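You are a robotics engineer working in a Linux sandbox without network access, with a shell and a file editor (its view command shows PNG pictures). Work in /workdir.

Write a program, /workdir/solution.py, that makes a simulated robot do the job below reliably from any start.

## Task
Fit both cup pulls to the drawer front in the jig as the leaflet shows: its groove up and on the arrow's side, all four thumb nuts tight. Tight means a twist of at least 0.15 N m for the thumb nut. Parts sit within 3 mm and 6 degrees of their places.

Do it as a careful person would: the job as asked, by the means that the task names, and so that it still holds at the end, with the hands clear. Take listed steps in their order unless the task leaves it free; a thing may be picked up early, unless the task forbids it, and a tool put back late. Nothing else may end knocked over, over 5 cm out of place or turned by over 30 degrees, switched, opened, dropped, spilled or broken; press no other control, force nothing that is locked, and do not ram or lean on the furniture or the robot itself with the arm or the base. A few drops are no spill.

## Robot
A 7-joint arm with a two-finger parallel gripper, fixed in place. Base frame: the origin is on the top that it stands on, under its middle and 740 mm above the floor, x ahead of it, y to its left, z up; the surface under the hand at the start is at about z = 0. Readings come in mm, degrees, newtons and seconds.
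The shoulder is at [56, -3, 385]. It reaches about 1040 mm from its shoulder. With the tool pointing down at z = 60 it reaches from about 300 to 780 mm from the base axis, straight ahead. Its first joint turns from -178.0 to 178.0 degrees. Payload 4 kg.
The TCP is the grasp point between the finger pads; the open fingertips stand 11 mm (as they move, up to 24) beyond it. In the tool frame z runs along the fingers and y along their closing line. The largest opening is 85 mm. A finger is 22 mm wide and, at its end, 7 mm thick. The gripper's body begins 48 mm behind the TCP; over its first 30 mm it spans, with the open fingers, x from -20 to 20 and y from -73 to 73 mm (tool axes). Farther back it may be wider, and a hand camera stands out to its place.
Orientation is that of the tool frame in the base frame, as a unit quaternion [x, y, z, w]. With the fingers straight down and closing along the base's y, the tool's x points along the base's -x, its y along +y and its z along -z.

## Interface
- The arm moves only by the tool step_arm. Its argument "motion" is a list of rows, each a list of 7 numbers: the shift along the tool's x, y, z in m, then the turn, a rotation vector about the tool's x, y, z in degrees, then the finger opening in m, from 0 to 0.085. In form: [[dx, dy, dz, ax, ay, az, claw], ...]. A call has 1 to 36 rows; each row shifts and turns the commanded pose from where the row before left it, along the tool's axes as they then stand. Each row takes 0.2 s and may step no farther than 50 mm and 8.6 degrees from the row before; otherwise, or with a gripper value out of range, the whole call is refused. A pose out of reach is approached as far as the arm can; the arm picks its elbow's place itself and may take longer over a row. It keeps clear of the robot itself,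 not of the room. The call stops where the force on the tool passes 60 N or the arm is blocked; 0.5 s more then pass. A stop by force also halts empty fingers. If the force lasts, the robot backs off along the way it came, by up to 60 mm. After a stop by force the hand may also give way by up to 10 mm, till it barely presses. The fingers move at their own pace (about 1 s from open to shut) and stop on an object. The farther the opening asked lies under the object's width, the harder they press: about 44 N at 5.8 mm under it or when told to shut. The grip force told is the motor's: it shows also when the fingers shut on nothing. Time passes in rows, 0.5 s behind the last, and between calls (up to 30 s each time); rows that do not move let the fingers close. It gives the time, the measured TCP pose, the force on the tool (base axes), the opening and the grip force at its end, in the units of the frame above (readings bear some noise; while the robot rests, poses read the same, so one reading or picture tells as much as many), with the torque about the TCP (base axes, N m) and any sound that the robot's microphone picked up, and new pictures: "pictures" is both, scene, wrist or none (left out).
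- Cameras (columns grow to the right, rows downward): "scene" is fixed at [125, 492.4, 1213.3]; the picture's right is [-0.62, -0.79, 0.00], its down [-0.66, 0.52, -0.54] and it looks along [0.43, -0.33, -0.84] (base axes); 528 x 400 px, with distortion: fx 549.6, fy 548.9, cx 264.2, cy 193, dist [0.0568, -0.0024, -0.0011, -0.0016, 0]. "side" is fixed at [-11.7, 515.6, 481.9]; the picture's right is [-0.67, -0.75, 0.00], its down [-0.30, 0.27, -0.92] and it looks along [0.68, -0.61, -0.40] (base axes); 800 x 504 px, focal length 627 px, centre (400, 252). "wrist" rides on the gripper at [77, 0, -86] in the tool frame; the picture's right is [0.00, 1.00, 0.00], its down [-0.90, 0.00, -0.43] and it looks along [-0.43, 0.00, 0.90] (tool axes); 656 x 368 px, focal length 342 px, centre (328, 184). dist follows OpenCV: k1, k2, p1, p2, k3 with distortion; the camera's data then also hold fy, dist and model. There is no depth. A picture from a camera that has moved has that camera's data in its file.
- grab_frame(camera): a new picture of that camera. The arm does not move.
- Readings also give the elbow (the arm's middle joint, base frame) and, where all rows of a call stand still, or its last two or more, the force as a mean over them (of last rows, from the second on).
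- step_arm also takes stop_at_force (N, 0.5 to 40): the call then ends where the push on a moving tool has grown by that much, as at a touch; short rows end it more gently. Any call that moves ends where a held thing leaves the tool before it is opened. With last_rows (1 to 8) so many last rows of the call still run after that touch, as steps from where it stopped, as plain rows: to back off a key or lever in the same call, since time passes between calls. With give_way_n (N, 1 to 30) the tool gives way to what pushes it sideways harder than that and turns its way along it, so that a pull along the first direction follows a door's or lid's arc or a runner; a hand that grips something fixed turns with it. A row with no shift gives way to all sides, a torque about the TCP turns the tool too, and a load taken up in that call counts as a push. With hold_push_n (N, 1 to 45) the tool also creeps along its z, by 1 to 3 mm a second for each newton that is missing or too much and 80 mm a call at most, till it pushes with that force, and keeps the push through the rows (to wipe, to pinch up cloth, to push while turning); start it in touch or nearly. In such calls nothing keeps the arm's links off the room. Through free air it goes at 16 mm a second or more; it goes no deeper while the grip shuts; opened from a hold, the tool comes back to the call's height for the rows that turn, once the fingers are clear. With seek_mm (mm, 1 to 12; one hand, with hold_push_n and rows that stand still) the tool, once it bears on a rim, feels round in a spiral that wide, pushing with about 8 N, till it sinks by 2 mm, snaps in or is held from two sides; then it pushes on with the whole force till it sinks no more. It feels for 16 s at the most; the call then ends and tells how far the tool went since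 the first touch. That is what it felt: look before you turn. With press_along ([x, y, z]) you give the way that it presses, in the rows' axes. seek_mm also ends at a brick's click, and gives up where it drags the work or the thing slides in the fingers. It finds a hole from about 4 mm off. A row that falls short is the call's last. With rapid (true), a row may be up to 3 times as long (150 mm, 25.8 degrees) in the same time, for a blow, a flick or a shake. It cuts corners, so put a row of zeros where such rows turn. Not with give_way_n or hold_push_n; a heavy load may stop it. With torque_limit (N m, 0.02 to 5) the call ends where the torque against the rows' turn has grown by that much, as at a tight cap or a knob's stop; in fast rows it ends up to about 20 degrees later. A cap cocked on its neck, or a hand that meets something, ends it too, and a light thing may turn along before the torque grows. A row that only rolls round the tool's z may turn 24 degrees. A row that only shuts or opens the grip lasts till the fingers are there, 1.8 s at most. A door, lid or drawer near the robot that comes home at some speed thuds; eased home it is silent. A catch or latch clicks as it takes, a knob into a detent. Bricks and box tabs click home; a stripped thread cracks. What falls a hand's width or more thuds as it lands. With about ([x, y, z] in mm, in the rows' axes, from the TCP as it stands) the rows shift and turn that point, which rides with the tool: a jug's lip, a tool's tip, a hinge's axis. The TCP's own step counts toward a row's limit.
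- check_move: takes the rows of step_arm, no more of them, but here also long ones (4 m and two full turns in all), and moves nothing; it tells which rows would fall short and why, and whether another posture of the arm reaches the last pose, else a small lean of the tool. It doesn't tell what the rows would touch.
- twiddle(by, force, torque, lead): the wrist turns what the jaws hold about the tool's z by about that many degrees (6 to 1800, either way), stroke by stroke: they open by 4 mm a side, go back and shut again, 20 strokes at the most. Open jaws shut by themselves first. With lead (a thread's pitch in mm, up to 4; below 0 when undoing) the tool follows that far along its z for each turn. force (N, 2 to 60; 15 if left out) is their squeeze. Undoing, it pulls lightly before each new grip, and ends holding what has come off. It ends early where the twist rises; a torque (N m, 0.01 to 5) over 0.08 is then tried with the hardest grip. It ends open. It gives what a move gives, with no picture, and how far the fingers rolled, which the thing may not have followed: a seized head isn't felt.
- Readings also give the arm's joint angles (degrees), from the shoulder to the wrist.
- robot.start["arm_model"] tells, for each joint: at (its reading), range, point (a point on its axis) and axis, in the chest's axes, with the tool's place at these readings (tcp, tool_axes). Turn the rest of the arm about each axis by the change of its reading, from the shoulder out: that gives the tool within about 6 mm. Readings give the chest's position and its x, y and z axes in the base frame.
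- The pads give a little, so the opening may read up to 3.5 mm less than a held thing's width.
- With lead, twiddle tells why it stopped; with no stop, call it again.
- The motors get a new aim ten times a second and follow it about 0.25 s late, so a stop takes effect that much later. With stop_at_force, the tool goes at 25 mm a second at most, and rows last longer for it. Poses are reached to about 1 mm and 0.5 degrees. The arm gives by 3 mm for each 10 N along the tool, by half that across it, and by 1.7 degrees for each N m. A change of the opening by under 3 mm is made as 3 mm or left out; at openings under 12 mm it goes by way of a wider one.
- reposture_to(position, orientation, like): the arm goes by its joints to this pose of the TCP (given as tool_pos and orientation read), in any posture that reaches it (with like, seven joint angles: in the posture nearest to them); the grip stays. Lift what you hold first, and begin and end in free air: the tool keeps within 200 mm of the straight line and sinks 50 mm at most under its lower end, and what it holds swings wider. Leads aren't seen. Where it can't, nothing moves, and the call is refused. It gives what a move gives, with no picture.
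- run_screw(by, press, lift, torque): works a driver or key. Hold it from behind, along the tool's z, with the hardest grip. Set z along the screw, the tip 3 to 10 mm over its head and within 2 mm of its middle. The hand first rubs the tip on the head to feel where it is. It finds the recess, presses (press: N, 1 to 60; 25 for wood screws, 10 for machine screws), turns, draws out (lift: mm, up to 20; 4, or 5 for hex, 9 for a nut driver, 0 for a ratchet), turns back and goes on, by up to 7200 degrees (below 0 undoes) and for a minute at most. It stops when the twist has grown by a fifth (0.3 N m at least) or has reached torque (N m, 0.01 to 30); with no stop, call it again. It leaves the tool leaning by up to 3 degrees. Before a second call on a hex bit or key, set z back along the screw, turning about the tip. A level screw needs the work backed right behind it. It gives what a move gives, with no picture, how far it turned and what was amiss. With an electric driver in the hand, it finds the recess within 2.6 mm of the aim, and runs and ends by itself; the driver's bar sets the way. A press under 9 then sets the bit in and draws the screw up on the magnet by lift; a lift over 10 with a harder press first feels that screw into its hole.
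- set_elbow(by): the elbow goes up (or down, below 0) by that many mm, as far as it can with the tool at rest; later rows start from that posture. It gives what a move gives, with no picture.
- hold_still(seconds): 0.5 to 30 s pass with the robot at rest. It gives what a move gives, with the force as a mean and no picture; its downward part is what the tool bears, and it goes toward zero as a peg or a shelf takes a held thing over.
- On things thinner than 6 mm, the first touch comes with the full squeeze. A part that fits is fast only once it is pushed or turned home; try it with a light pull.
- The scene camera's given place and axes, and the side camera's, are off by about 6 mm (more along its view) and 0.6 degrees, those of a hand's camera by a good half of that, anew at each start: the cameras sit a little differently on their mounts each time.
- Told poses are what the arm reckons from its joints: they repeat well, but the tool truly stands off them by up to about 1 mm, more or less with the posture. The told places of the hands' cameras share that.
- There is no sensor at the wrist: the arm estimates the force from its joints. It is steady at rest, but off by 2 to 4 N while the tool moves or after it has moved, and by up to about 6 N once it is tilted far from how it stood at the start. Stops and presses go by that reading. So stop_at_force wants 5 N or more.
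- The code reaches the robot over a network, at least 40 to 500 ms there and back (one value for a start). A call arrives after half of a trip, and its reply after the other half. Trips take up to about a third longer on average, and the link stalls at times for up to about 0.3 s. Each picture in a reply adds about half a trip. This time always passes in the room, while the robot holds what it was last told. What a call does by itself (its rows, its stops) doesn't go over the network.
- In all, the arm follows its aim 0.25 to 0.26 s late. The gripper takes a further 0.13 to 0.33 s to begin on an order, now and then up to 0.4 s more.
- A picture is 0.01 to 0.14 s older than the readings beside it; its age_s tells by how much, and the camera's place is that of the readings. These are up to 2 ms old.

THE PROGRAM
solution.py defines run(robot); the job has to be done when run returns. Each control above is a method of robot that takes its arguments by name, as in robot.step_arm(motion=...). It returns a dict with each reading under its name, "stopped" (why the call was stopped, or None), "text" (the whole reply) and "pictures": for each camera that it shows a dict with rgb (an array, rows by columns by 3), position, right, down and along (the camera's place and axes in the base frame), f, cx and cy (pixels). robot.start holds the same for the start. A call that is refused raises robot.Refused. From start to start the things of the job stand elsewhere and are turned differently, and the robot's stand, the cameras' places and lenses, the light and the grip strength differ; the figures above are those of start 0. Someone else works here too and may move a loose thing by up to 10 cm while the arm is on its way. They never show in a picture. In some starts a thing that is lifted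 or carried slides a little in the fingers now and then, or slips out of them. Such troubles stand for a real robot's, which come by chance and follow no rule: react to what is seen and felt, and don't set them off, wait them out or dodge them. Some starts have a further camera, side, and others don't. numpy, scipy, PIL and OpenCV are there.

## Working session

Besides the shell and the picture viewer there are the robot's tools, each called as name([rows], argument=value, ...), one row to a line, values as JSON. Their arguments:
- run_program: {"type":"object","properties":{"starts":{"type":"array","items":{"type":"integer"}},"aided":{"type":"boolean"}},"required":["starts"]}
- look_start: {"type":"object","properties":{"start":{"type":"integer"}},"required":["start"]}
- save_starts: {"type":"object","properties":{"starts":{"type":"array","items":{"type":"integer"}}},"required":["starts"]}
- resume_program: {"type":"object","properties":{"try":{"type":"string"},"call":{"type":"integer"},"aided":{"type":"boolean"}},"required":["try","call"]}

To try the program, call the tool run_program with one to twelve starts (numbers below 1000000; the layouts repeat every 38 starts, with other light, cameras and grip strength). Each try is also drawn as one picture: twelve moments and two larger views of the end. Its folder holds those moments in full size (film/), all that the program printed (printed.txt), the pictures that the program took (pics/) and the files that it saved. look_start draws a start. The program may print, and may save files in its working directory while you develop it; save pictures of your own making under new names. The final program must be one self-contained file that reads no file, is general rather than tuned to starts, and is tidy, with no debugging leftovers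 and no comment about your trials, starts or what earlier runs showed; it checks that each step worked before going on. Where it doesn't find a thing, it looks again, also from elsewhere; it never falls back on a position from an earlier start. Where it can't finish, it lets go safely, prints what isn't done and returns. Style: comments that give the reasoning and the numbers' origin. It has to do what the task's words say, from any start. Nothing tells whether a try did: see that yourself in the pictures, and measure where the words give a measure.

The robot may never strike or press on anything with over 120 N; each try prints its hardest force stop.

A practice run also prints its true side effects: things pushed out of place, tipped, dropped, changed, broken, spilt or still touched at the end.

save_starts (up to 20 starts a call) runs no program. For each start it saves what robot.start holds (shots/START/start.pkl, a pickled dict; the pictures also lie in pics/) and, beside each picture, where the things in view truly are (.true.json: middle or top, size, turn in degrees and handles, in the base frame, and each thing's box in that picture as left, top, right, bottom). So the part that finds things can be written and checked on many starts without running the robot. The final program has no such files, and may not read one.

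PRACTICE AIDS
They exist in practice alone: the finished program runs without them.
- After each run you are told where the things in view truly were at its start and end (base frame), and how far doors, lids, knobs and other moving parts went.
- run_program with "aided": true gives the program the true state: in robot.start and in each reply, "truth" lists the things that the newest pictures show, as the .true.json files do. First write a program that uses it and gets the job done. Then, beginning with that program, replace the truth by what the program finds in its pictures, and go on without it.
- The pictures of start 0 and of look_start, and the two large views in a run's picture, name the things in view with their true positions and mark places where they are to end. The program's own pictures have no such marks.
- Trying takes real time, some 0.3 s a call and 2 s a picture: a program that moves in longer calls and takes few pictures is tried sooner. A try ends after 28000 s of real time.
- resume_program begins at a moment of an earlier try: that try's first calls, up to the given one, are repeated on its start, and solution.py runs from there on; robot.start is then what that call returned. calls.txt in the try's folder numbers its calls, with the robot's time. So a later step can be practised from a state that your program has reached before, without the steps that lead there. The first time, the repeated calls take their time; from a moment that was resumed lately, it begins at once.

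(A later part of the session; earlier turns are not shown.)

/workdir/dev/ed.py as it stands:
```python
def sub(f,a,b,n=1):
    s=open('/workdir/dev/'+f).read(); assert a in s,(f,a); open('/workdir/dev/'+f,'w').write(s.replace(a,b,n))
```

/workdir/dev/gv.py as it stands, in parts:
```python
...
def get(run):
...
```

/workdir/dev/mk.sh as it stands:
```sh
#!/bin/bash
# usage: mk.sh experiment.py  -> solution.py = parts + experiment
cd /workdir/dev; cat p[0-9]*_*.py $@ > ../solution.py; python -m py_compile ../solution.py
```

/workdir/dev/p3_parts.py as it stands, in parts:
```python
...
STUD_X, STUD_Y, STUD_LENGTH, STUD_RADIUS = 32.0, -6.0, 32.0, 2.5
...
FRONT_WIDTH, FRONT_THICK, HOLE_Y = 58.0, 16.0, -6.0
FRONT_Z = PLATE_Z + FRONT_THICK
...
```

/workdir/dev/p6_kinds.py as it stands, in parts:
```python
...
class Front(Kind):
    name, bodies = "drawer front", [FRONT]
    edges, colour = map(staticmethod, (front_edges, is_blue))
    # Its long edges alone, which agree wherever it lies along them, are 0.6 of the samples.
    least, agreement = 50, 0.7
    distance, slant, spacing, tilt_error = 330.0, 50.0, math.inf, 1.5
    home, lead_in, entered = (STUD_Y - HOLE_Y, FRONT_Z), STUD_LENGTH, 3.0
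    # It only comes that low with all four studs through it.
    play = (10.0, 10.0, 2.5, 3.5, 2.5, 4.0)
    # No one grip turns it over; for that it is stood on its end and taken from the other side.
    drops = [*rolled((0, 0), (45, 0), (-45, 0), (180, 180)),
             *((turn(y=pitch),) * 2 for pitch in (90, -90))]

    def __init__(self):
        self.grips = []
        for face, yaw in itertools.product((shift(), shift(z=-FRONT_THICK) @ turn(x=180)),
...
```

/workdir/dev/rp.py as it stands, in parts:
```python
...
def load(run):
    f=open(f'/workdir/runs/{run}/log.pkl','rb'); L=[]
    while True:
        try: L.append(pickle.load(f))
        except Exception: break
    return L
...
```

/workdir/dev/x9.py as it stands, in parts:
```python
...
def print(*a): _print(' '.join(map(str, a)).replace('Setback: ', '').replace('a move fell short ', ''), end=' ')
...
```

View /workdir/runs/036_start64/film.png

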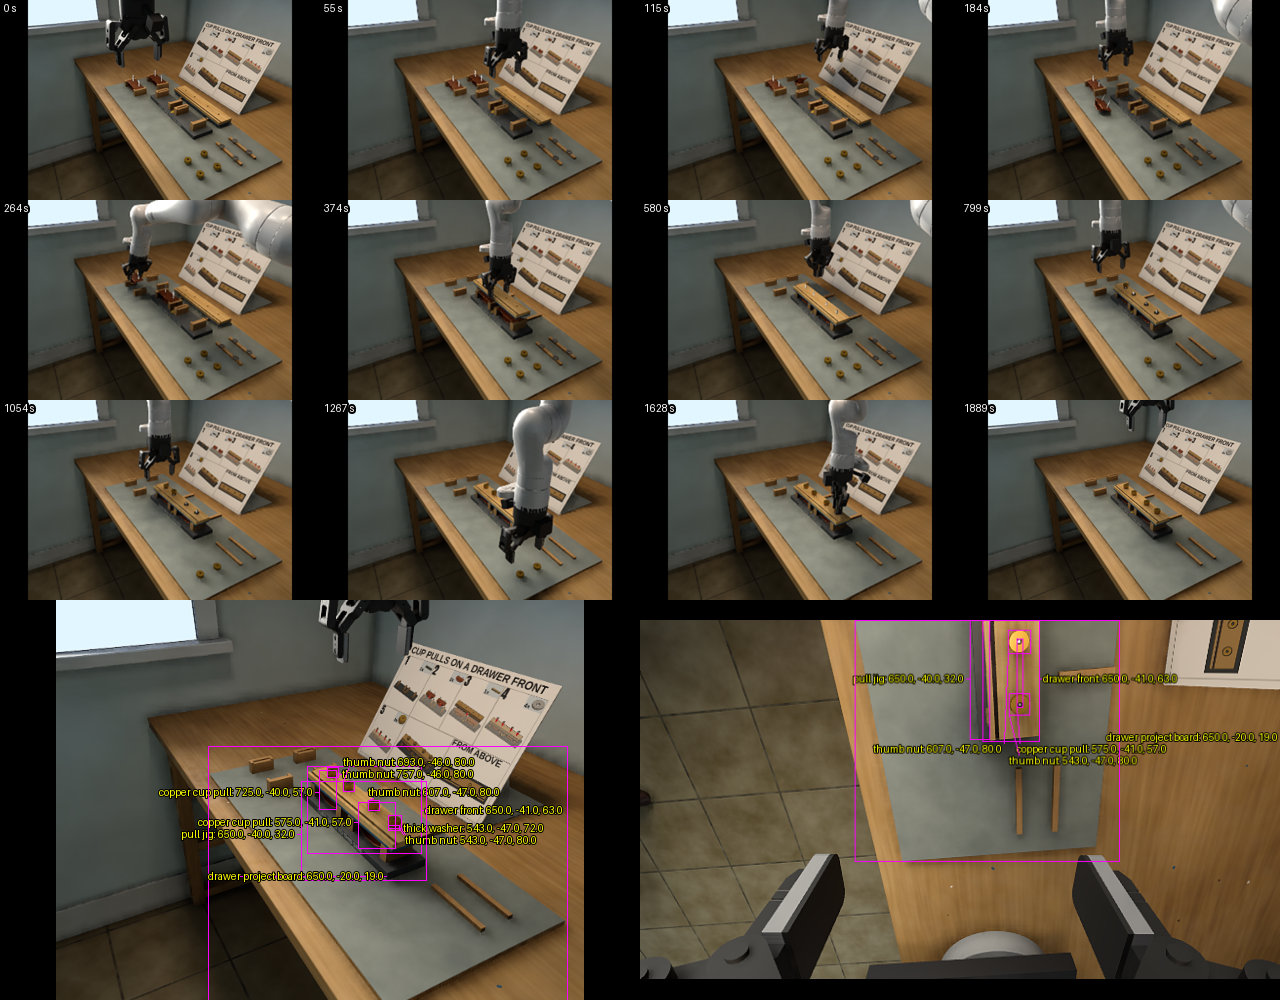

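```bash
cd /workdir/dev; cat rp.py | head -40; cat gv.py; python - <<'E'
import pickle,numpy as np
f=open('/workdir/runs/036_start64/log.pkl','rb'); L=[]
while True:
    try: L.append(pickle.load(f))
    except EOFError: break
for i in list(range(86,114))+list(range(169,177)):
    n,kw,r=L[i]
    print(i,n,len(kw.get('motion',[])),r['tool_pos'],r['contact_force'],r['torque'],r['grip_width'],(r['stopped'] or '')[:50])
E
```

```text
"""offline replay: python rp.py RUN [new] [v]   (RUN like 017_start1)"""
import sys,pickle,glob,traceback,numpy as np,cv2
from PIL import Image
np.set_printoptions(precision=1,suppress=True,linewidth=170)
def load(run):
    f=open(f'/workdir/runs/{run}/log.pkl','rb'); L=[]
    while True:
        try: L.append(pickle.load(f))
        except Exception: break
    return L
def dec(r):
    r=dict(r)
    if r.get('pictures'): r['pictures']={c:{**p,'rgb':cv2.imdecode(p['rgb'],1)} for c,p in r['pictures'].items()}
    return r
class End(BaseException): pass
class Fake:
    class Refused(Exception): pass
    def __init__(s,run,verbose=False):
        s.L=load(run); s.i=0; s.start=dec(s.L[0][2]); s.last=s.start; s.verbose=verbose; s.warned=False
    def __getattr__(s,name):
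        def call(**kw):
            s.i+=1
            if s.i>=len(s.L): print('log ends'); raise End()
            n,k,r=s.L[s.i]
            if n!=name or k.get('pictures')!=kw.get('pictures'): print('diverged at',s.i,n,name); raise End()
            if 'refused' in r: raise s.Refused(r['refused'])
            s.last=dec(r)
            if s.verbose and (r.get('stopped') or name=='twiddle' or s.verbose>1): print('   #%d'%s.i,name,{a:b for a,b in k.items() if a not in('motion','pictures','press_along')},np.array(r['tool_pos']),'w',r['grip_width'],'F',np.array(r['contact_force']),r.get('fingers rolled',''),(r['stopped'] or '').replace('the force on the tool changed by as much as was asked','touch').split('; the comm')[0][:110])
            return s.last
        return call
def source(run,new):
    old=open(f'/workdir/runs/{run}/solution.py').read().split('\nimport pickle as _pickle')[0]
    if not new: return old
    extra=old[old.index('\nimport random as _random'):] if '\nimport random as _random' in old else ''
    return ''.join(open(f).read() for f in sorted(glob.glob('/workdir/dev/p[0-9]*_*.py')))+extra
def env(run,new):
    G={}; exec(compile(source(run,new),'sol','exec'),G); return G
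def fmt(G,p,J=None):
    if p is None: return 'None'
    q=p if J is None else G['inverse'](J)@p
"""collect the calibrated views of a run: dict call -> reply, plus mount/balance/jig"""
from rp import *
import lib
from lib import View
def get(run):
    import os
    p=f'/workdir/runs/{run}/cal.pkl'
    if not os.path.exists(p):
        out={}
        def hook(G,R):
            f=G['Bench'].calibrate
            def g(s,*a):
                f(s,*a); out.update(mount=s.mount,balance=s.balance,jig=s.jig); raise End()
            G['Bench'].calibrate=g
        play(run,hook=hook,quiet=True); pickle.dump(out,open(p,'wb'))
    C=pickle.load(open(p,'rb')); L=load(run)
    return (lambda i: View(dec(L[i][2]),C['mount'],C['balance'])),C['jig'],L
86 step_arm 16 [711.6, -39.8, 259.3] [1.7, -0.4, -0.3] [0.17, 0.17, -0.02] 84.8 
87 step_arm 18 [650.6, -143.4, 68.0] [1.4, 0.0, 0.5] [0.05, 0.16, -0.01] 74.0 
88 step_arm 8 [650.4, -144.3, 38.0] [-0.2, -1.3, 0.2] [0.14, -0.03, -0.01] 74.0 
89 step_arm 2 [650.6, -144.4, 38.3] [0.8, -0.4, 0.3] [0.09, -0.07, -0.03] 58.0 
90 step_arm 4 [649.8, -144.2, 50.1] [2.1, -1.8, -2.1] [0.22, 0.4, -0.08] 58.0 
91 step_arm 2 [649.8, -143.9, 87.2] [0.3, -3.1, -1.7] [0.42, 0.05, -0.03] 58.0 
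92 step_arm 10 [650.4, -101.5, 130.5] [1.9, -1.9, -0.6] [0.25, 0.17, -0.1] 58.0 
93 step_arm 8 [650.6, -40.3, 130.3] [0.9, -3.2, -0.9] [0.51, -0.04, -0.13] 58.0 
94 step_arm 3 [651.1, -40.5, 108.6] [1.0, -1.4, -0.2] [0.25, 0.08, -0.11] 58.0 
95 step_arm 20 [651.0, -40.4, 76.7] [-0.6, -1.0, 2.0] [0.17, -0.18, -0.01] 58.0 stopped in row 19: the force on the tool changed b
96 step_arm 5 [652.2, -40.5, 76.8] [-0.5, 0.4, 7.7] [0.1, 0.41, -0.05] 58.0 
97 step_arm 4 [652.3, -40.4, 76.8] [-1.5, -1.9, 8.7] [0.22, 0.27, -0.06] 58.0 
98 step_arm 5 [651.9, -40.3, 76.8] [1.5, -2.1, 6.7] [0.18, 0.33, -0.05] 58.0 
99 step_arm 6 [651.5, -40.3, 77.0] [2.2, -0.5, 6.4] [0.15, 0.15, -0.12] 58.0 
100 step_arm 6 [652.2, -40.2, 76.9] [0.1, 1.1, 8.1] [0.19, 0.53, -0.19] 58.0 
101 step_arm 6 [652.2, -40.1, 76.9] [-4.2, -1.6, 8.3] [0.25, -0.13, -0.08] 58.0 
102 step_arm 7 [651.9, -39.9, 76.9] [0.7, -4.4, 7.3] [0.41, 0.47, -0.07] 58.0 
103 step_arm 8 [651.3, -40.4, 76.7] [1.9, -1.3, 3.6] [0.26, -0.03, -0.12] 58.0 
104 step_arm 8 [652.4, -41.1, 76.9] [-0.5, 0.2, 6.3] [0.34, 0.06, -0.06] 58.0 
105 step_arm 8 [652.5, -40.6, 76.9] [-4.0, -2.3, 9.8] [0.37, 0.39, 0.02] 58.0 
106 step_arm 9 [652.4, -40.1, 76.9] [-0.6, -5.5, 6.4] [0.47, -0.03, 0.01] 58.0 
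107 step_arm 10 [650.2, -40.4, 76.8] [2.2, -2.1, 7.2] [0.31, 0.41, 0.02] 58.0 
108 step_arm 4 [651.5, -40.8, 86.9] [1.1, -2.3, -0.8] [0.34, 0.1, -0.1] 58.0 
109 step_arm 2 [650.8, -40.8, 120.1] [2.8, -0.7, -2.5] [0.11, 0.35, -0.09] 58.0 
110 step_arm 8 [651.1, -100.6, 130.1] [0.7, -1.0, -1.9] [0.12, 0.09, -0.22] 58.0 
111 step_arm 8 [650.9, -41.5, 130.7] [2.6, -1.4, -1.5] [0.24, 0.43, -0.1] 58.0 
112 step_arm 3 [651.7, -40.3, 109.5] [0.6, -0.3, -0.5] [-0.1, 0.08, -0.09] 58.0 
113 step_arm 3 [651.3, -40.2, 109.3] [1.6, 0.4, -0.3] [-0.19, 0.26, -0.11] 58.0 
169 step_arm 3 [650.9, 70.8, 41.0] [-0.4, -1.7, 0.6] [0.27, 0.05, -0.1] 58.0 
170 step_arm 1 [650.1, 70.7, 51.6] [1.2, -1.5, -0.3] [0.22, 0.16, -0.14] 58.0 
171 step_arm 14 [649.9, -100.3, 130.4] [0.1, -2.3, -0.2] [0.36, -0.03, -0.04] 58.0 
172 step_arm 8 [650.2, -41.2, 130.5] [1.0, -2.7, -1.6] [0.37, 0.1, -0.12] 58.0 
173 step_arm 3 [650.1, -40.8, 109.4] [-1.1, 0.3, -2.1] [-0.08, -0.22, -0.02] 58.0 
174 step_arm 3 [649.6, -40.9, 109.4] [0.5, -1.3, -0.5] [0.22, -0.03, -0.01] 58.0 
175 step_arm 20 [650.5, -40.9, 75.2] [1.8, -1.9, 0.5] [0.29, 0.18, -0.11] 58.0 stopped in row 20: the force on the tool changed b
176 step_arm 2 [650.6, -40.9, 75.1] [1.4, -1.8, 1.1] [0.3, 0.14, -0.08] 74.4 
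```

```bash
cd /workdir/dev; cat > /tmp/e.py <<'E'
from ed import sub
sub('p6_kinds.py','''    home, lead_in, entered = (STUD_Y - HOLE_Y, FRONT_Z), STUD_LENGTH, 3.0
''','''    # Held a degree askew, one end lands 3 mm early; by then the studs are well through it.
    home, lead_in, entered = (STUD_Y - HOLE_Y, FRONT_Z), STUD_LENGTH, 6.0
''')
E
PYTHONPATH=.:$PYTHONPATH python /tmp/e.py; ./mk.sh xl.py; cd ..; for s in 57 62 66; do echo == $s; grep -B3 -A8 SETBACK runs/036_start$s/trace.txt | cut -c1-120; done; grep -h twiddle runs/036_start66/trace.txt | cut -c1-110 | head -20
```

```text
== 57
#241  sits True (-0.5 -0.7 0.4|0.1 0.9 -1.0)
#243 measure nut (354.9 174.6 22.7|-0.1 -0.1 0.7) 
#247  took lean 0 roll 1 w 21.8 cost 0
#249 SETBACK a move fell short (stopped in row 6: the held thing left the tool
#253 jig (649.6 59.6 -0.1|-0.0 0.0 -0.0)
#257 measure nut None hint (439.5 126.4 37.9|0.0 0.0 0.0)
#259 measure nut (390.1 157.5 22.2|-60.2 0.2 0.7) 
#263  took lean 0 roll -4 w 21.8 cost 0
#266  seat (0.4 -0.6 0.0|0.0 -0.0 0.0)
#269  rub True
#270  in (0.4 -0.7 5.4|104.7 -0.0 0.1)
#275 measure nut (542.9 53.0 91.5|-30.6 -1.3 -0.2) 
== 62
#65  sits True (0.5 -0.0 0.3|0.1 0.6 0.0)
#67 measure front (650.0 -192.3 34.5|-0.0 -0.0 -0.1) 
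#71  took lean 0 roll -18 w 58.0 cost 0
#72 SETBACK a move fell short (stopped in row 2: the held thing left the tool
#75 jig (650.2 -89.6 -0.4|-0.1 0.0 -0.0)
#77 measure front (650.9 -190.9 34.4|-0.3 -0.0 -0.2) 
#81  took lean 0 roll -18 w 58.0 cost 0
#84  seat (0.1 0.1 0.0|0.1 -0.0 0.0)
#89  in (1.2 0.5 0.5|-0.0 -0.0 -0.2)
#94 measure front (651.5 -88.5 70.6|-0.2 -0.0 -0.4) 
#94  sits True (1.3 1.1 0.5|-0.1 -0.0 -0.4)
#96 measure washer (415.1 -104.9 19.9|-0.0 -0.7 0.4) 
== 66
#266 measure nut (557.2 -45.7 87.1|0.1 -1.5 1.2) 
#266  sits True (-0.2 0.2 0.7|0.1 -1.5 1.2)
#268 measure nut (305.2 75.6 21.9|-29.5 -0.4 0.4) 
#269 SETBACK the thumb nut isn't seen where it was
#272 jig (600.4 -39.9 -0.1|0.1 -0.0 0.0)
#276 measure nut None hint (305.2 75.6 21.9|-29.5 -0.4 0.4)
#278 measure nut (281.9 19.9 21.8|150.4 0.5 1.6) 
#282  took lean 10 roll 4 w 22.1 cost 10
#285  seat (-0.1 0.7 -0.0|-0.1 0.0 -0.0)
#290  in (-0.6 1.1 4.4|-105.1 -0.0 0.1)
#295 measure nut (493.0 -44.9 91.0|0.0 -1.3 -0.0) 
#295  sits True (-0.4 1.1 4.6|-0.0 -1.3 -0.0)
#174  twiddle 900.0 None
#177  twiddle 900.0 None
#180  twiddle 790.0 None
#183  twiddle 321.0 None
#186  twiddle 3.0 the twist at the wrist rose to the torque asked for
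#212  twiddle 900.0 None
#215  twiddle 900.0 None
#218  twiddle 900.0 None
#221  twiddle 436.0 None
#224  twiddle 1.0 the twist at the wrist rose to the torque asked for
#250  twiddle 900.0 None
#253  twiddle 900.0 None
#256  twiddle 709.0 None
#259  twiddle 503.0 None
#262  twiddle 17.0 the twist at the wrist rose to the torque asked for
#298  twiddle 900.0 None
#301  twiddle 900.0 None
#304  twiddle 830.0 None
#308  twiddle 171.0 None
#311  twiddle 2.0 the twist at the wrist rose to the torque asked for
```

run_program(starts=[70,71,72,73,74,75,76,77,78,79,80,81])

```text
start 70: the program ran to its end; ended at 2506 s after 410 calls; force stops 0; side effects: none; picture: runs/037_start70/film.png
truly, at the start (base frame, mm): drawer front middle [600.0, -143.0, 27.0], turned -180.0 degrees; copper cup pull middle [865.0, -90.0, 41.0], turned -180.0 degrees; copper cup pull middle [865.0, 25.0, 41.0], turned -180.0 degrees; thick washer middle [365.0, -110.0, 19.0], turned -180.0 degrees; thick washer middle [305.0, -110.0, 19.0], turned -180.0 degrees; thick washer middle [365.0, -55.0, 19.0], turned -180.0 degrees; thick washer middle [305.0, -55.0, 19.0], turned -180.0 degrees; thumb nut middle [365.0, 15.0, 16.0], turned 180.0 degrees; thumb nut middle [305.0, 15.0, 16.0], turned 180.0 degrees; thumb nut middle [353.0, 65.0, 16.0], turned 100.0 degrees; thumb nut middle [305.0, 75.0, 16.0], turned 180.0 degrees; pull jig middle [600.0, -40.0, 32.0], turned -180.0 degrees; drawer project board middle [600.0, -20.0, 19.0], turned -180.0 degrees; drawer leaflet middle [589.0, -365.0, 133.0], turned -180.0 degrees
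truly, at the end (base frame, mm): drawer front middle [606.0, -44.0, 63.0], turned 180.0 degrees; copper cup pull middle [680.0, -44.0, 57.0], turned 180.0 degrees; copper cup pull middle [530.0, -43.0, 57.0], turned 179.0 degrees; thick washer middle [648.0, -50.0, 72.0], turned 164.0 degrees; thick washer middle [498.0, -48.0, 72.0], turned 162.0 degrees; thick washer middle [713.0, -50.0, 72.0], turned 180.0 degrees; thick washer middle [563.0, -50.0, 72.0], turned 165.0 degrees; thumb nut middle [712.0, -50.0, 80.0], turned 138.0 degrees; thumb nut middle [562.0, -49.0, 80.0], turned 117.0 degrees; thumb nut middle [648.0, -50.0, 80.0], turned 35.0 degrees; thumb nut middle [498.0, -48.0, 80.0], turned 116.0 degrees; pull jig middle [605.0, -43.0, 32.0], turned 180.0 degrees; drawer project board middle [600.0, -20.0, 19.0], turned 180.0 degrees
Setback: a move fell short (out of reach).
Setback: a move fell short (out of reach).
Setback: the thumb nut isn't seen where it was.
Setback: the thumb nut at -43 mm along the jig hasn't come tight.
Done.

start 71: the program ran to its end; ended at 2251 s after 368 calls; force stops 0; side effects: none; picture: runs/037_start71/film.png
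truly, at the start (base frame, mm): drawer front middle [600.0, -143.0, 27.0], turned -180.0 degrees; copper cup pull middle [865.0, -90.0, 41.0], turned -180.0 degrees; copper cup pull middle [865.0, 25.0, 41.0], turned -180.0 degrees; thick washer middle [365.0, -110.0, 19.0], turned -180.0 degrees; thick washer middle [305.0, -110.0, 19.0], turned -180.0 degrees; thick washer middle [365.0, -55.0, 19.0], turned -180.0 degrees; thick washer middle [305.0, -55.0, 19.0], turned -180.0 degrees; thumb nut middle [365.0, 15.0, 16.0], turned 180.0 degrees; thumb nut middle [305.0, 15.0, 16.0], turned 180.0 degrees; thumb nut middle [365.0, 75.0, 16.0], turned 180.0 degrees; thumb nut middle [321.0, 93.0, 16.0], turned -119.0 degrees
truly, at the end (base frame, mm): drawer front middle [600.0, -41.0, 63.0], turned 180.0 degrees; copper cup pull middle [674.0, -41.0, 57.0], turned 179.0 degrees; copper cup pull middle [524.0, -40.0, 57.0], turned 179.0 degrees; thick washer middle [642.0, -47.0, 72.0], turned -179.0 degrees; thick washer middle [492.0, -46.0, 72.0], turned 179.0 degrees; thick washer middle [707.0, -48.0, 72.0], turned 179.0 degrees; thick washer middle [556.0, -47.0, 72.0], turned -179.0 degrees; thumb nut middle [706.0, -47.0, 80.0], turned 137.0 degrees; thumb nut middle [556.0, -46.0, 80.0], turned 142.0 degrees; thumb nut middle [642.0, -46.0, 80.0], turned 136.0 degrees; thumb nut middle [492.0, -45.0, 80.0], turned -176.0 degrees; pull jig middle [599.0, -40.0, 32.0], turned 179.0 degrees; drawer project board middle [600.0, -20.0, 19.0], turned 180.0 degrees
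Setback: a move fell short (stopped in row 5: the held thing left the tool; the commanded pose is now the measured one).
Setback: a move fell short (stopped in row 6: the held thing left the tool; the commanded pose is now the measured one).
Done.

start 72: the program ran to its end; ended at 1633 s after 324 calls; force stops 0; side effects: none; picture: runs/037_start72/film.png
truly, at the start (base frame, mm): drawer front middle [600.0, -143.0, 27.0], turned -180.0 degrees; copper cup pull middle [865.0, -90.0, 41.0], turned -180.0 degrees; copper cup pull middle [865.0, 25.0, 41.0], turned -180.0 degrees; thick washer middle [365.0, -110.0, 19.0], turned -180.0 degrees; thick washer middle [305.0, -110.0, 19.0], turned -180.0 degrees; thick washer middle [365.0, -55.0, 19.0], turned -180.0 degrees; thick washer middle [305.0, -55.0, 19.0], turned -180.0 degrees; thumb nut middle [365.0, 15.0, 16.0], turned 180.0 degrees; thumb nut middle [305.0, 15.0, 16.0], turned 180.0 degrees; thumb nut middle [365.0, 75.0, 16.0], turned 180.0 degrees; thumb nut middle [290.0, 90.0, 16.0], turned 59.0 degrees; pull jig middle [600.0, -40.0, 32.0], turned -180.0 degrees; drawer project board middle [600.0, -20.0, 19.0], turned -180.0 degrees
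truly, at the end (base frame, mm): drawer front middle [602.0, -41.0, 63.0], turned -180.0 degrees; copper cup pull middle [675.0, -40.0, 57.0], turned 180.0 degrees; copper cup pull middle [526.0, -40.0, 57.0], turned 180.0 degrees; thick washer middle [644.0, -46.0, 72.0], turned 164.0 degrees; thick washer middle [494.0, -46.0, 72.0], turned 164.0 degrees; thick washer middle [708.0, -47.0, 72.0], turned 166.0 degrees; thick washer middle [558.0, -46.0, 72.0], turned 161.0 degrees; thumb nut middle [707.0, -46.0, 80.0], turned 134.0 degrees; thumb nut middle [558.0, -46.0, 80.0], turned 133.0 degrees; thumb nut middle [643.0, -46.0, 80.0], turned 114.0 degrees; thumb nut middle [494.0, -46.0, 80.0], turned -7.0 degrees; pull jig middle [600.0, -40.0, 32.0], turned 180.0 degrees; drawer project board middle [600.0, -20.0, 19.0], turned 180.0 degrees
Done.

start 73: the program ran to its end; ended at 2280 s after 378 calls; force stops 0; side effects: none; picture: runs/037_start73/film.png
truly, at the start (base frame, mm): drawer front middle [600.0, -93.0, 27.0], turned -180.0 degrees; copper cup pull middle [865.0, -40.0, 41.0], turned -180.0 degrees; copper cup pull middle [865.0, 75.0, 41.0], turned -180.0 degrees; thick washer middle [365.0, -60.0, 19.0], turned -180.0 degrees; thick washer middle [305.0, -60.0, 19.0], turned -180.0 degrees; thick washer middle [365.0, -5.0, 19.0], turned -180.0 degrees; thick washer middle [305.0, -5.0, 19.0], turned -180.0 degrees; thumb nut middle [376.0, 83.0, 16.0], turned -32.0 degrees; thumb nut middle [305.0, 65.0, 16.0], turned 180.0 degrees; thumb nut middle [359.0, 144.0, 16.0], turned -112.0 degrees; thumb nut middle [305.0, 125.0, 16.0], turned 180.0 degrees; pull jig middle [600.0, 10.0, 32.0], turned -180.0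 degrees; drawer project board middle [600.0, 30.0, 19.0], turned -180.0 degrees
truly, at the end (base frame, mm): drawer front middle [602.0, 9.0, 63.0], turned 179.0 degrees; copper cup pull middle [675.0, 10.0, 57.0], turned 179.0 degrees; copper cup pull middle [526.0, 11.0, 57.0], turned 179.0 degrees; thick washer middle [644.0, 4.0, 72.0], turned -180.0 degrees; thick washer middle [494.0, 5.0, 72.0], turned 178.0 degrees; thick washer middle [708.0, 3.0, 72.0], turned 180.0 degrees; thick washer middle [558.0, 4.0, 72.0], turned 178.0 degrees; thumb nut middle [707.0, 3.0, 80.0], turned -79.0 degrees; thumb nut middle [558.0, 4.0, 80.0], turned 130.0 degrees; thumb nut middle [643.0, 4.0, 80.0], turned -163.0 degrees; thumb nut middle [494.0, 5.0, 80.0], turned 132.0 degrees; pull jig middle [601.0, 10.0, 32.0], turned 179.0 degrees; drawer project board middle [600.0, 30.0, 19.0], turned 180.0 degrees
Setback: the thumb nut isn't seen where it was.
Done.

start 74: the program ran to its end; ended at 1697 s after 362 calls; force stops 0; side effects: none; picture: runs/037_start74/film.png
truly, at the start (base frame, mm): drawer front middle [600.0, -143.0, 27.0], turned -180.0 degrees; copper cup pull middle [865.0, -90.0, 41.0], turned -180.0 degrees; copper cup pull middle [865.0, 25.0, 41.0], turned -180.0 degrees; thick washer middle [365.0, -110.0, 19.0], turned -180.0 degrees; thick washer middle [305.0, -110.0, 19.0], turned -180.0 degrees; thick washer middle [365.0, -55.0, 19.0], turned -180.0 degrees; thick washer middle [305.0, -55.0, 19.0], turned -180.0 degrees; thumb nut middle [375.0, 33.0, 16.0], turned -35.0 degrees; thumb nut middle [305.0, 15.0, 16.0], turned 180.0 degrees; thumb nut middle [365.0, 75.0, 16.0], turned 180.0 degrees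; thumb nut middle [305.0, 75.0, 16.0], turned 180.0 degrees; drawer leaflet middle [566.0, -329.0, 133.0], turned 172.0 degrees; pull jig middle [600.0, -40.0, 32.0], turned -180.0 degrees; drawer project board middle [600.0, -20.0, 19.0], turned -180.0 degrees
truly, at the end (base frame, mm): drawer front middle [601.0, -41.0, 63.0], turned -180.0 degrees; copper cup pull middle [675.0, -40.0, 57.0], turned -180.0 degrees; copper cup pull middle [525.0, -40.0, 57.0], turned 180.0 degrees; thick washer middle [643.0, -46.0, 72.0], turned -156.0 degrees; thick washer middle [493.0, -47.0, 72.0], turned -152.0 degrees; thick washer middle [707.0, -46.0, 72.0], turned -174.0 degrees; thick washer middle [558.0, -47.0, 72.0], turned -140.0 degrees; thumb nut middle [707.0, -46.0, 80.0], turned -19.0 degrees; thumb nut middle [557.0, -47.0, 80.0], turned 136.0 degrees; thumb nut middle [643.0, -46.0, 80.0], turned 134.0 degrees; thumb nut middle [493.0, -46.0, 80.0], turned 161.0 degrees; pull jig middle [600.0, -40.0, 32.0], turned 180.0 degrees; drawer project board middle [600.0, -20.0, 19.0], turned 180.0 degrees
Setback: the thumb nut isn't seen where it was.
Done.

start 75: the program ran to its end; ended at 1582 s after 309 calls; force stops 0; side effects: none; picture: runs/037_start75/film.png
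truly, at the start (base frame, mm): drawer front middle [600.0, -43.0, 27.0], turned -180.0 degrees; copper cup pull middle [865.0, 10.0, 41.0], turned -180.0 degrees; copper cup pull middle [865.0, 125.0, 41.0], turned -180.0 degrees; thick washer middle [365.0, -10.0, 19.0], turned -180.0 degrees; thick washer middle [305.0, -10.0, 19.0], turned -180.0 degrees; thick washer middle [365.0, 45.0, 19.0], turned -180.0 degrees; thick washer middle [305.0, 45.0, 19.0], turned -180.0 degrees; thumb nut middle [365.0, 115.0, 16.0], turned 180.0 degrees; thumb nut middle [305.0, 115.0, 16.0], turned 180.0 degrees; thumb nut middle [365.0, 175.0, 16.0], turned 180.0 degrees; thumb nut middle [305.0, 175.0, 16.0], turned 180.0 degrees; drawer leaflet middle [685.0, -264.0, 133.0], turned 175.0 degrees; pull jig middle [600.0, 60.0, 32.0], turned -180.0 degrees; drawer project board middle [600.0, 80.0, 19.0], turned -180.0 degrees
truly, at the end (base frame, mm): drawer front middle [601.0, 59.0, 63.0], turned -180.0 degrees; copper cup pull middle [675.0, 60.0, 57.0], turned -180.0 degrees; copper cup pull middle [525.0, 60.0, 57.0], turned 180.0 degrees; thick washer middle [643.0, 54.0, 72.0], turned -180.0 degrees; thick washer middle [493.0, 53.0, 72.0], turned 178.0 degrees; thick washer middle [707.0, 54.0, 72.0], turned 178.0 degrees; thick washer middle [557.0, 53.0, 72.0], turned 164.0 degrees; thumb nut middle [707.0, 54.0, 80.0], turned 121.0 degrees; thumb nut middle [557.0, 53.0, 80.0], turned 119.0 degrees; thumb nut middle [643.0, 54.0, 80.0], turned 109.0 degrees; thumb nut middle [493.0, 54.0, 80.0], turned 119.0 degrees; pull jig middle [600.0, 60.0, 32.0], turned 180.0 degrees; drawer project board middle [600.0, 80.0, 19.0], turned 180.0 degrees
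Setback: a move fell short (stopped in row 7: the held thing left the tool; the commanded pose is now the measured one).
Done.

start 76: the program ran to its end; ended at 1579 s after 307 calls; force stops 0; side effects: none; picture: runs/037_start76/film.png
truly, at the start (base frame, mm): drawer front middle [650.0, -143.0, 27.0], turned 180.0 degrees; copper cup pull middle [944.0, -77.0, 30.0], turned -102.0 degrees; copper cup pull middle [915.0, 25.0, 41.0], turned 180.0 degrees; thick washer middle [415.0, -110.0, 19.0], turned 180.0 degrees; thick washer middle [355.0, -110.0, 19.0], turned 180.0 degrees; thick washer middle [415.0, -55.0, 19.0], turned 180.0 degrees; thick washer middle [355.0, -55.0, 19.0], turned 180.0 degrees; thumb nut middle [415.0, 15.0, 16.0], turned 180.0 degrees; thumb nut middle [355.0, 15.0, 16.0], turned 180.0 degrees; thumb nut middle [415.0, 75.0, 16.0], turned 180.0 degrees; thumb nut middle [355.0, 75.0, 16.0], turned 180.0 degrees; pull jig middle [650.0, -40.0, 32.0], turned -180.0 degrees; drawer project board middle [650.0, -20.0, 19.0], turned -180.0 degrees; drawer leaflet middle [680.0, -331.0, 133.0], turned 172.0 degrees
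truly, at the end (base frame, mm): drawer front middle [651.0, -40.0, 63.0], turned -180.0 degrees; copper cup pull middle [575.0, -40.0, 57.0], turned -180.0 degrees; copper cup pull middle [724.0, -39.0, 57.0], turned 180.0 degrees; thick washer middle [693.0, -45.0, 72.0], turned 136.0 degrees; thick washer middle [543.0, -46.0, 72.0], turned 178.0 degrees; thick washer middle [757.0, -45.0, 72.0], turned 179.0 degrees; thick washer middle [607.0, -46.0, 72.0], turned -180.0 degrees; thumb nut middle [607.0, -46.0, 80.0], turned 144.0 degrees; thumb nut middle [692.0, -45.0, 80.0], turned 144.0 degrees; thumb nut middle [756.0, -45.0, 80.0], turned 136.0 degrees; thumb nut middle [543.0, -46.0, 80.0], turned 133.0 degrees; pull jig middle [650.0, -40.0, 32.0], turned 180.0 degrees; drawer project board middle [650.0, -20.0, 19.0], turned 180.0 degrees
Done.

start 77: the program ran to its end; ended at 1575 s after 304 calls; force stops 0; side effects: none; picture: runs/037_start77/film.png
truly, at the start (base frame, mm): drawer front middle [650.0, -93.0, 27.0], turned -180.0 degrees; copper cup pull middle [915.0, -40.0, 41.0], turned -180.0 degrees; copper cup pull middle [915.0, 75.0, 41.0], turned -180.0 degrees; thick washer middle [415.0, -60.0, 19.0], turned -180.0 degrees; thick washer middle [355.0, -60.0, 19.0], turned -180.0 degrees; thick washer middle [415.0, -5.0, 19.0], turned -180.0 degrees; thick washer middle [355.0, -5.0, 19.0], turned -180.0 degrees; thumb nut middle [415.0, 65.0, 16.0], turned 180.0 degrees; thumb nut middle [355.0, 65.0, 16.0], turned 180.0 degrees; thumb nut middle [398.0, 141.0, 16.0], turned -94.0 degrees; thumb nut middle [355.0, 125.0, 16.0], turned 180.0 degrees; drawer leaflet middle [688.0, -314.0, 133.0], turned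 178.0 degrees; pull jig middle [650.0, 10.0, 32.0], turned -180.0 degrees; drawer project board middle [650.0, 30.0, 19.0], turned -180.0 degrees
truly, at the end (base frame, mm): drawer front middle [650.0, 10.0, 63.0], turned -180.0 degrees; copper cup pull middle [724.0, 10.0, 57.0], turned 180.0 degrees; copper cup pull middle [574.0, 10.0, 57.0], turned 179.0 degrees; thick washer middle [692.0, 4.0, 72.0], turned -140.0 degrees; thick washer middle [543.0, 4.0, 72.0], turned -162.0 degrees; thick washer middle [756.0, 4.0, 72.0], turned -164.0 degrees; thick washer middle [607.0, 3.0, 72.0], turned -165.0 degrees; thumb nut middle [756.0, 4.0, 80.0], turned 162.0 degrees; thumb nut middle [692.0, 4.0, 80.0], turned 150.0 degrees; thumb nut middle [606.0, 4.0, 80.0], turned -131.0 degrees; thumb nut middle [542.0, 4.0, 80.0], turned 151.0 degrees; pull jig middle [650.0, 10.0, 32.0], turned 180.0 degrees; drawer project board middle [650.0, 30.0, 19.0], turned 180.0 degrees
Done.

start 78: the program ran to its end; ended at 1695 s after 337 calls; force stops 0; side effects: none; picture: runs/037_start78/film.png
truly, at the start (base frame, mm): drawer front middle [650.0, -143.0, 27.0], turned -180.0 degrees; copper cup pull middle [915.0, -90.0, 41.0], turned -180.0 degrees; copper cup pull middle [915.0, 25.0, 41.0], turned -180.0 degrees; thick washer middle [415.0, -110.0, 19.0], turned -180.0 degrees; thick washer middle [355.0, -110.0, 19.0], turned -180.0 degrees; thick washer middle [415.0, -55.0, 19.0], turned -180.0 degrees; thick washer middle [355.0, -55.0, 19.0], turned -180.0 degrees; thumb nut middle [415.0, 15.0, 16.0], turned 180.0 degrees; thumb nut middle [355.0, 15.0, 16.0], turned 180.0 degrees; thumb nut middle [417.0, 60.0, 16.0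], turned 44.0 degrees; thumb nut middle [355.0, 75.0, 16.0], turned 180.0 degrees
truly, at the end (base frame, mm): drawer front middle [650.0, -40.0, 63.0], turned -180.0 degrees; copper cup pull middle [724.0, -40.0, 57.0], turned 179.0 degrees; copper cup pull middle [574.0, -39.0, 57.0], turned 180.0 degrees; thick washer middle [693.0, -46.0, 72.0], turned -180.0 degrees; thick washer middle [543.0, -46.0, 72.0], turned -173.0 degrees; thick washer middle [757.0, -46.0, 72.0], turned -180.0 degrees; thick washer middle [607.0, -46.0, 72.0], turned -149.0 degrees; thumb nut middle [542.0, -45.0, 80.0], turned 146.0 degrees; thumb nut middle [606.0, -46.0, 80.0], turned 142.0 degrees; thumb nut middle [756.0, -46.0, 80.0], turned 13.0 degrees; thumb nut middle [692.0, -46.0, 80.0], turned 131.0 degrees; pull jig middle [650.0, -40.0, 32.0], turned 180.0 degrees; drawer project board middle [650.0, -20.0, 19.0], turned 180.0 degrees
Setback: a move fell short (stopped in row 4: the held thing left the tool; the commanded pose is now the measured one).
Setback: a move fell short (stopped in row 6: the held thing left the tool; the commanded pose is now the measured one).
Setback: the thumb nut isn't seen where it was.
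Done.

start 79: the program ran to its end; ended at 1614 s after 327 calls; force stops 0; side effects: none; picture: runs/037_start79/film.png
truly, at the start (base frame, mm): drawer front middle [600.0, -43.0, 27.0], turned -180.0 degrees; copper cup pull middle [865.0, 10.0, 41.0], turned -180.0 degrees; copper cup pull middle [865.0, 125.0, 41.0], turned -180.0 degrees; thick washer middle [365.0, -10.0, 19.0], turned -180.0 degrees; thick washer middle [305.0, -10.0, 19.0], turned -180.0 degrees; thick washer middle [365.0, 45.0, 19.0], turned -180.0 degrees; thick washer middle [305.0, 45.0, 19.0], turned -180.0 degrees; thumb nut middle [365.0, 115.0, 16.0], turned 180.0 degrees; thumb nut middle [305.0, 115.0, 16.0], turned 180.0 degrees; thumb nut middle [365.0, 175.0, 16.0], turned 180.0 degrees; thumb nut middle [305.0, 175.0, 16.0], turned 180.0 degrees
truly, at the end (base frame, mm): drawer front middle [600.0, 60.0, 63.0], turned -180.0 degrees; copper cup pull middle [675.0, 60.0, 57.0], turned 179.0 degrees; copper cup pull middle [525.0, 61.0, 57.0], turned 180.0 degrees; thick washer middle [643.0, 54.0, 72.0], turned 142.0 degrees; thick washer middle [493.0, 54.0, 72.0], turned 177.0 degrees; thick washer middle [707.0, 54.0, 72.0], turned 179.0 degrees; thick washer middle [557.0, 54.0, 72.0], turned 179.0 degrees; thumb nut middle [707.0, 54.0, 80.0], turned 138.0 degrees; thumb nut middle [493.0, 55.0, 80.0], turned 123.0 degrees; thumb nut middle [643.0, 55.0, 80.0], turned 130.0 degrees; thumb nut middle [557.0, 54.0, 80.0], turned 115.0 degrees; pull jig middle [600.0, 60.0, 32.0], turned 180.0 degrees; drawer project board middle [600.0, 80.0, 19.0], turned 180.0 degrees
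Setback: a move fell short (stopped in row 9: the held thing left the tool; the commanded pose is now the measured one).
Setback: a move fell short (stopped in row 3: the held thing left the tool; the commanded pose is now the measured one).
Done.

start 80: the program ran to its end; ended at 1550 s after 293 calls; force stops 0; side effects: none; picture: runs/037_start80/film.png
truly, at the start (base frame, mm): drawer front middle [600.0, -193.0, 27.0], turned -180.0 degrees; copper cup pull middle [865.0, -140.0, 41.0], turned -180.0 degrees; copper cup pull middle [865.0, -25.0, 41.0], turned -180.0 degrees; thick washer middle [365.0, -160.0, 19.0], turned -180.0 degrees; thick washer middle [305.0, -160.0, 19.0], turned -180.0 degrees; thick washer middle [365.0, -105.0, 19.0], turned -180.0 degrees; thick washer middle [305.0, -105.0, 19.0], turned -180.0 degrees; thumb nut middle [365.0, -35.0, 16.0], turned 180.0 degrees; thumb nut middle [305.0, -35.0, 16.0], turned 180.0 degrees; thumb nut middle [365.0, 25.0, 16.0], turned 180.0 degrees; thumb nut middle [305.0, 25.0, 16.0], turned 180.0 degrees; pull jig middle [600.0, -90.0, 32.0], turned -180.0 degrees; drawer project board middle [600.0, -70.0, 19.0], turned -180.0 degrees; drawer leaflet middle [596.0, -410.0, 133.0], turned 162.0 degrees
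truly, at the end (base frame, mm): drawer front middle [601.0, -90.0, 63.0], turned -179.0 degrees; copper cup pull middle [675.0, -90.0, 57.0], turned -180.0 degrees; copper cup pull middle [525.0, -90.0, 57.0], turned 180.0 degrees; thick washer middle [643.0, -96.0, 72.0], turned -173.0 degrees; thick washer middle [493.0, -97.0, 72.0], turned 167.0 degrees; thick washer middle [707.0, -95.0, 72.0], turned 164.0 degrees; thick washer middle [557.0, -97.0, 72.0], turned 166.0 degrees; thumb nut middle [707.0, -96.0, 80.0], turned 139.0 degrees; thumb nut middle [643.0, -96.0, 80.0], turned 148.0 degrees; thumb nut middle [557.0, -96.0, 80.0], turned 124.0 degrees; thumb nut middle [493.0, -96.0, 80.0], turned 121.0 degrees; pull jig middle [600.0, -90.0, 32.0], turned 180.0 degrees; drawer project board middle [600.0, -70.0, 19.0], turned 180.0 degrees
Done.

start 81: the program ran to its end; ended at 1533 s after 305 calls; force stops 0; side effects: none; picture: runs/037_start81/film.png
truly, at the start (base frame, mm): drawer front middle [650.0, -143.0, 27.0], turned -180.0 degrees; copper cup pull middle [915.0, -90.0, 41.0], turned -180.0 degrees; copper cup pull middle [915.0, 25.0, 41.0], turned -180.0 degrees; thick washer middle [415.0, -110.0, 19.0], turned -180.0 degrees; thick washer middle [355.0, -110.0, 19.0], turned -180.0 degrees; thick washer middle [415.0, -55.0, 19.0], turned -180.0 degrees; thick washer middle [355.0, -55.0, 19.0], turned -180.0 degrees; thumb nut middle [415.0, 15.0, 16.0], turned 180.0 degrees; thumb nut middle [355.0, 15.0, 16.0], turned 180.0 degrees; thumb nut middle [402.0, 65.0, 16.0], turned 88.0 degrees; thumb nut middle [345.0, 59.0, 16.0], turned 58.0 degrees; pull jig middle [650.0, -40.0, 32.0], turned -180.0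 degrees; drawer project board middle [650.0, -20.0, 19.0], turned -180.0 degrees; drawer leaflet middle [691.0, -362.0, 133.0], turned 170.0 degrees
truly, at the end (base frame, mm): drawer front middle [651.0, -40.0, 63.0], turned -180.0 degrees; copper cup pull middle [725.0, -40.0, 57.0], turned 180.0 degrees; copper cup pull middle [575.0, -40.0, 57.0], turned 180.0 degrees; thick washer middle [693.0, -46.0, 72.0], turned -179.0 degrees; thick washer middle [543.0, -46.0, 72.0], turned -172.0 degrees; thick washer middle [757.0, -46.0, 72.0], turned -180.0 degrees; thick washer middle [608.0, -46.0, 72.0], turned 179.0 degrees; thumb nut middle [757.0, -46.0, 80.0], turned 146.0 degrees; thumb nut middle [693.0, -45.0, 80.0], turned 145.0 degrees; thumb nut middle [543.0, -46.0, 80.0], turned 23.0 degrees; thumb nut middle [607.0, -46.0, 80.0], turned 12.0 degrees; pull jig middle [650.0, -40.0, 32.0], turned 180.0 degrees; drawer project board middle [650.0, -20.0, 19.0], turned 180.0 degrees
Setback: a move fell short (stopped in row 5: the held thing left the tool; the commanded pose is now the measured one).
Done.
```

```bash
cd /workdir; grep -B7 -A10 SETBACK runs/037_start70/trace.txt | cut -c1-130
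```

```text
#220  in (0.4 -0.6 5.1|-105.2 0.1 0.1)
#225 measure nut (557.4 -46.4 91.7|0.2 -0.5 0.7) 
#225  sits True (-0.0 -0.4 4.9|0.2 -0.5 0.7)
#228  twiddle 900.0 None
#231  twiddle 900.0 None
#234  twiddle 520.0 None
#238  twiddle 318.0 it turns too hard, or the strokes slip, at about 0.26 N m
#240 SETBACK a move fell short (out of reach)
#241 SETBACK a move fell short (out of reach)
#246 jig (605.6 -44.0 0.3|0.7 0.0 -0.0)
#247 SETBACK the thumb nut isn't seen where it was
#250 jig (605.6 -44.0 0.3|0.7 0.0 -0.0)
#253  twiddle 820.0 None
#257  twiddle 640.0 the grip shut on nothing
#260  twiddle 0.0 the jaws are shut, and hold nothing
#263  twiddle 0.0 the jaws are shut, and hold nothing
#266  twiddle 0.0 the jaws are shut, and hold nothing
#269  twiddle 0.0 the jaws are shut, and hold nothing
#272  twiddle 0.0 the jaws are shut, and hold nothing
#275  twiddle 0.0 the jaws are shut, and hold nothing
#278  twiddle 0.0 the jaws are shut, and hold nothing
--
#293  twiddle 0.0 the jaws are shut, and hold nothing
#296  twiddle 0.0 the jaws are shut, and hold nothing
#299  twiddle 0.0 the jaws are shut, and hold nothing
#302  twiddle 0.0 the jaws are shut, and hold nothing
#305  twiddle 0.0 the jaws are shut, and hold nothing
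#309 measure nut (563.3 -48.9 87.5|0.2 0.3 0.9) 
#309  sits True (0.7 1.6 0.7|-0.5 0.3 0.9)
#309 SETBACK the thumb nut at -43 mm along the jig hasn't come tight
#311 jig (605.6 -44.0 0.3|0.7 0.0 -0.0)
#314  twiddle 820.0 None
#318  twiddle 157.0 None
#321  twiddle 1.0 the twist at the wrist rose to the torque asked for
#325 measure nut (563.2 -49.5 87.4|0.2 -2.4 -0.2) 
#325  sits True (0.6 1.0 0.6|-0.5 -2.4 -0.2)
#327 measure nut (305.4 75.5 22.0|178.9 -2.3 2.8) 
#331  took lean 0 roll 1 w 21.1 cost 20
#334  seat (0.4 2.9 0.0|-0.7 -0.0 0.0)
#336  in (0.5 2.6 4.6|-105.8 -0.2 0.2)
```

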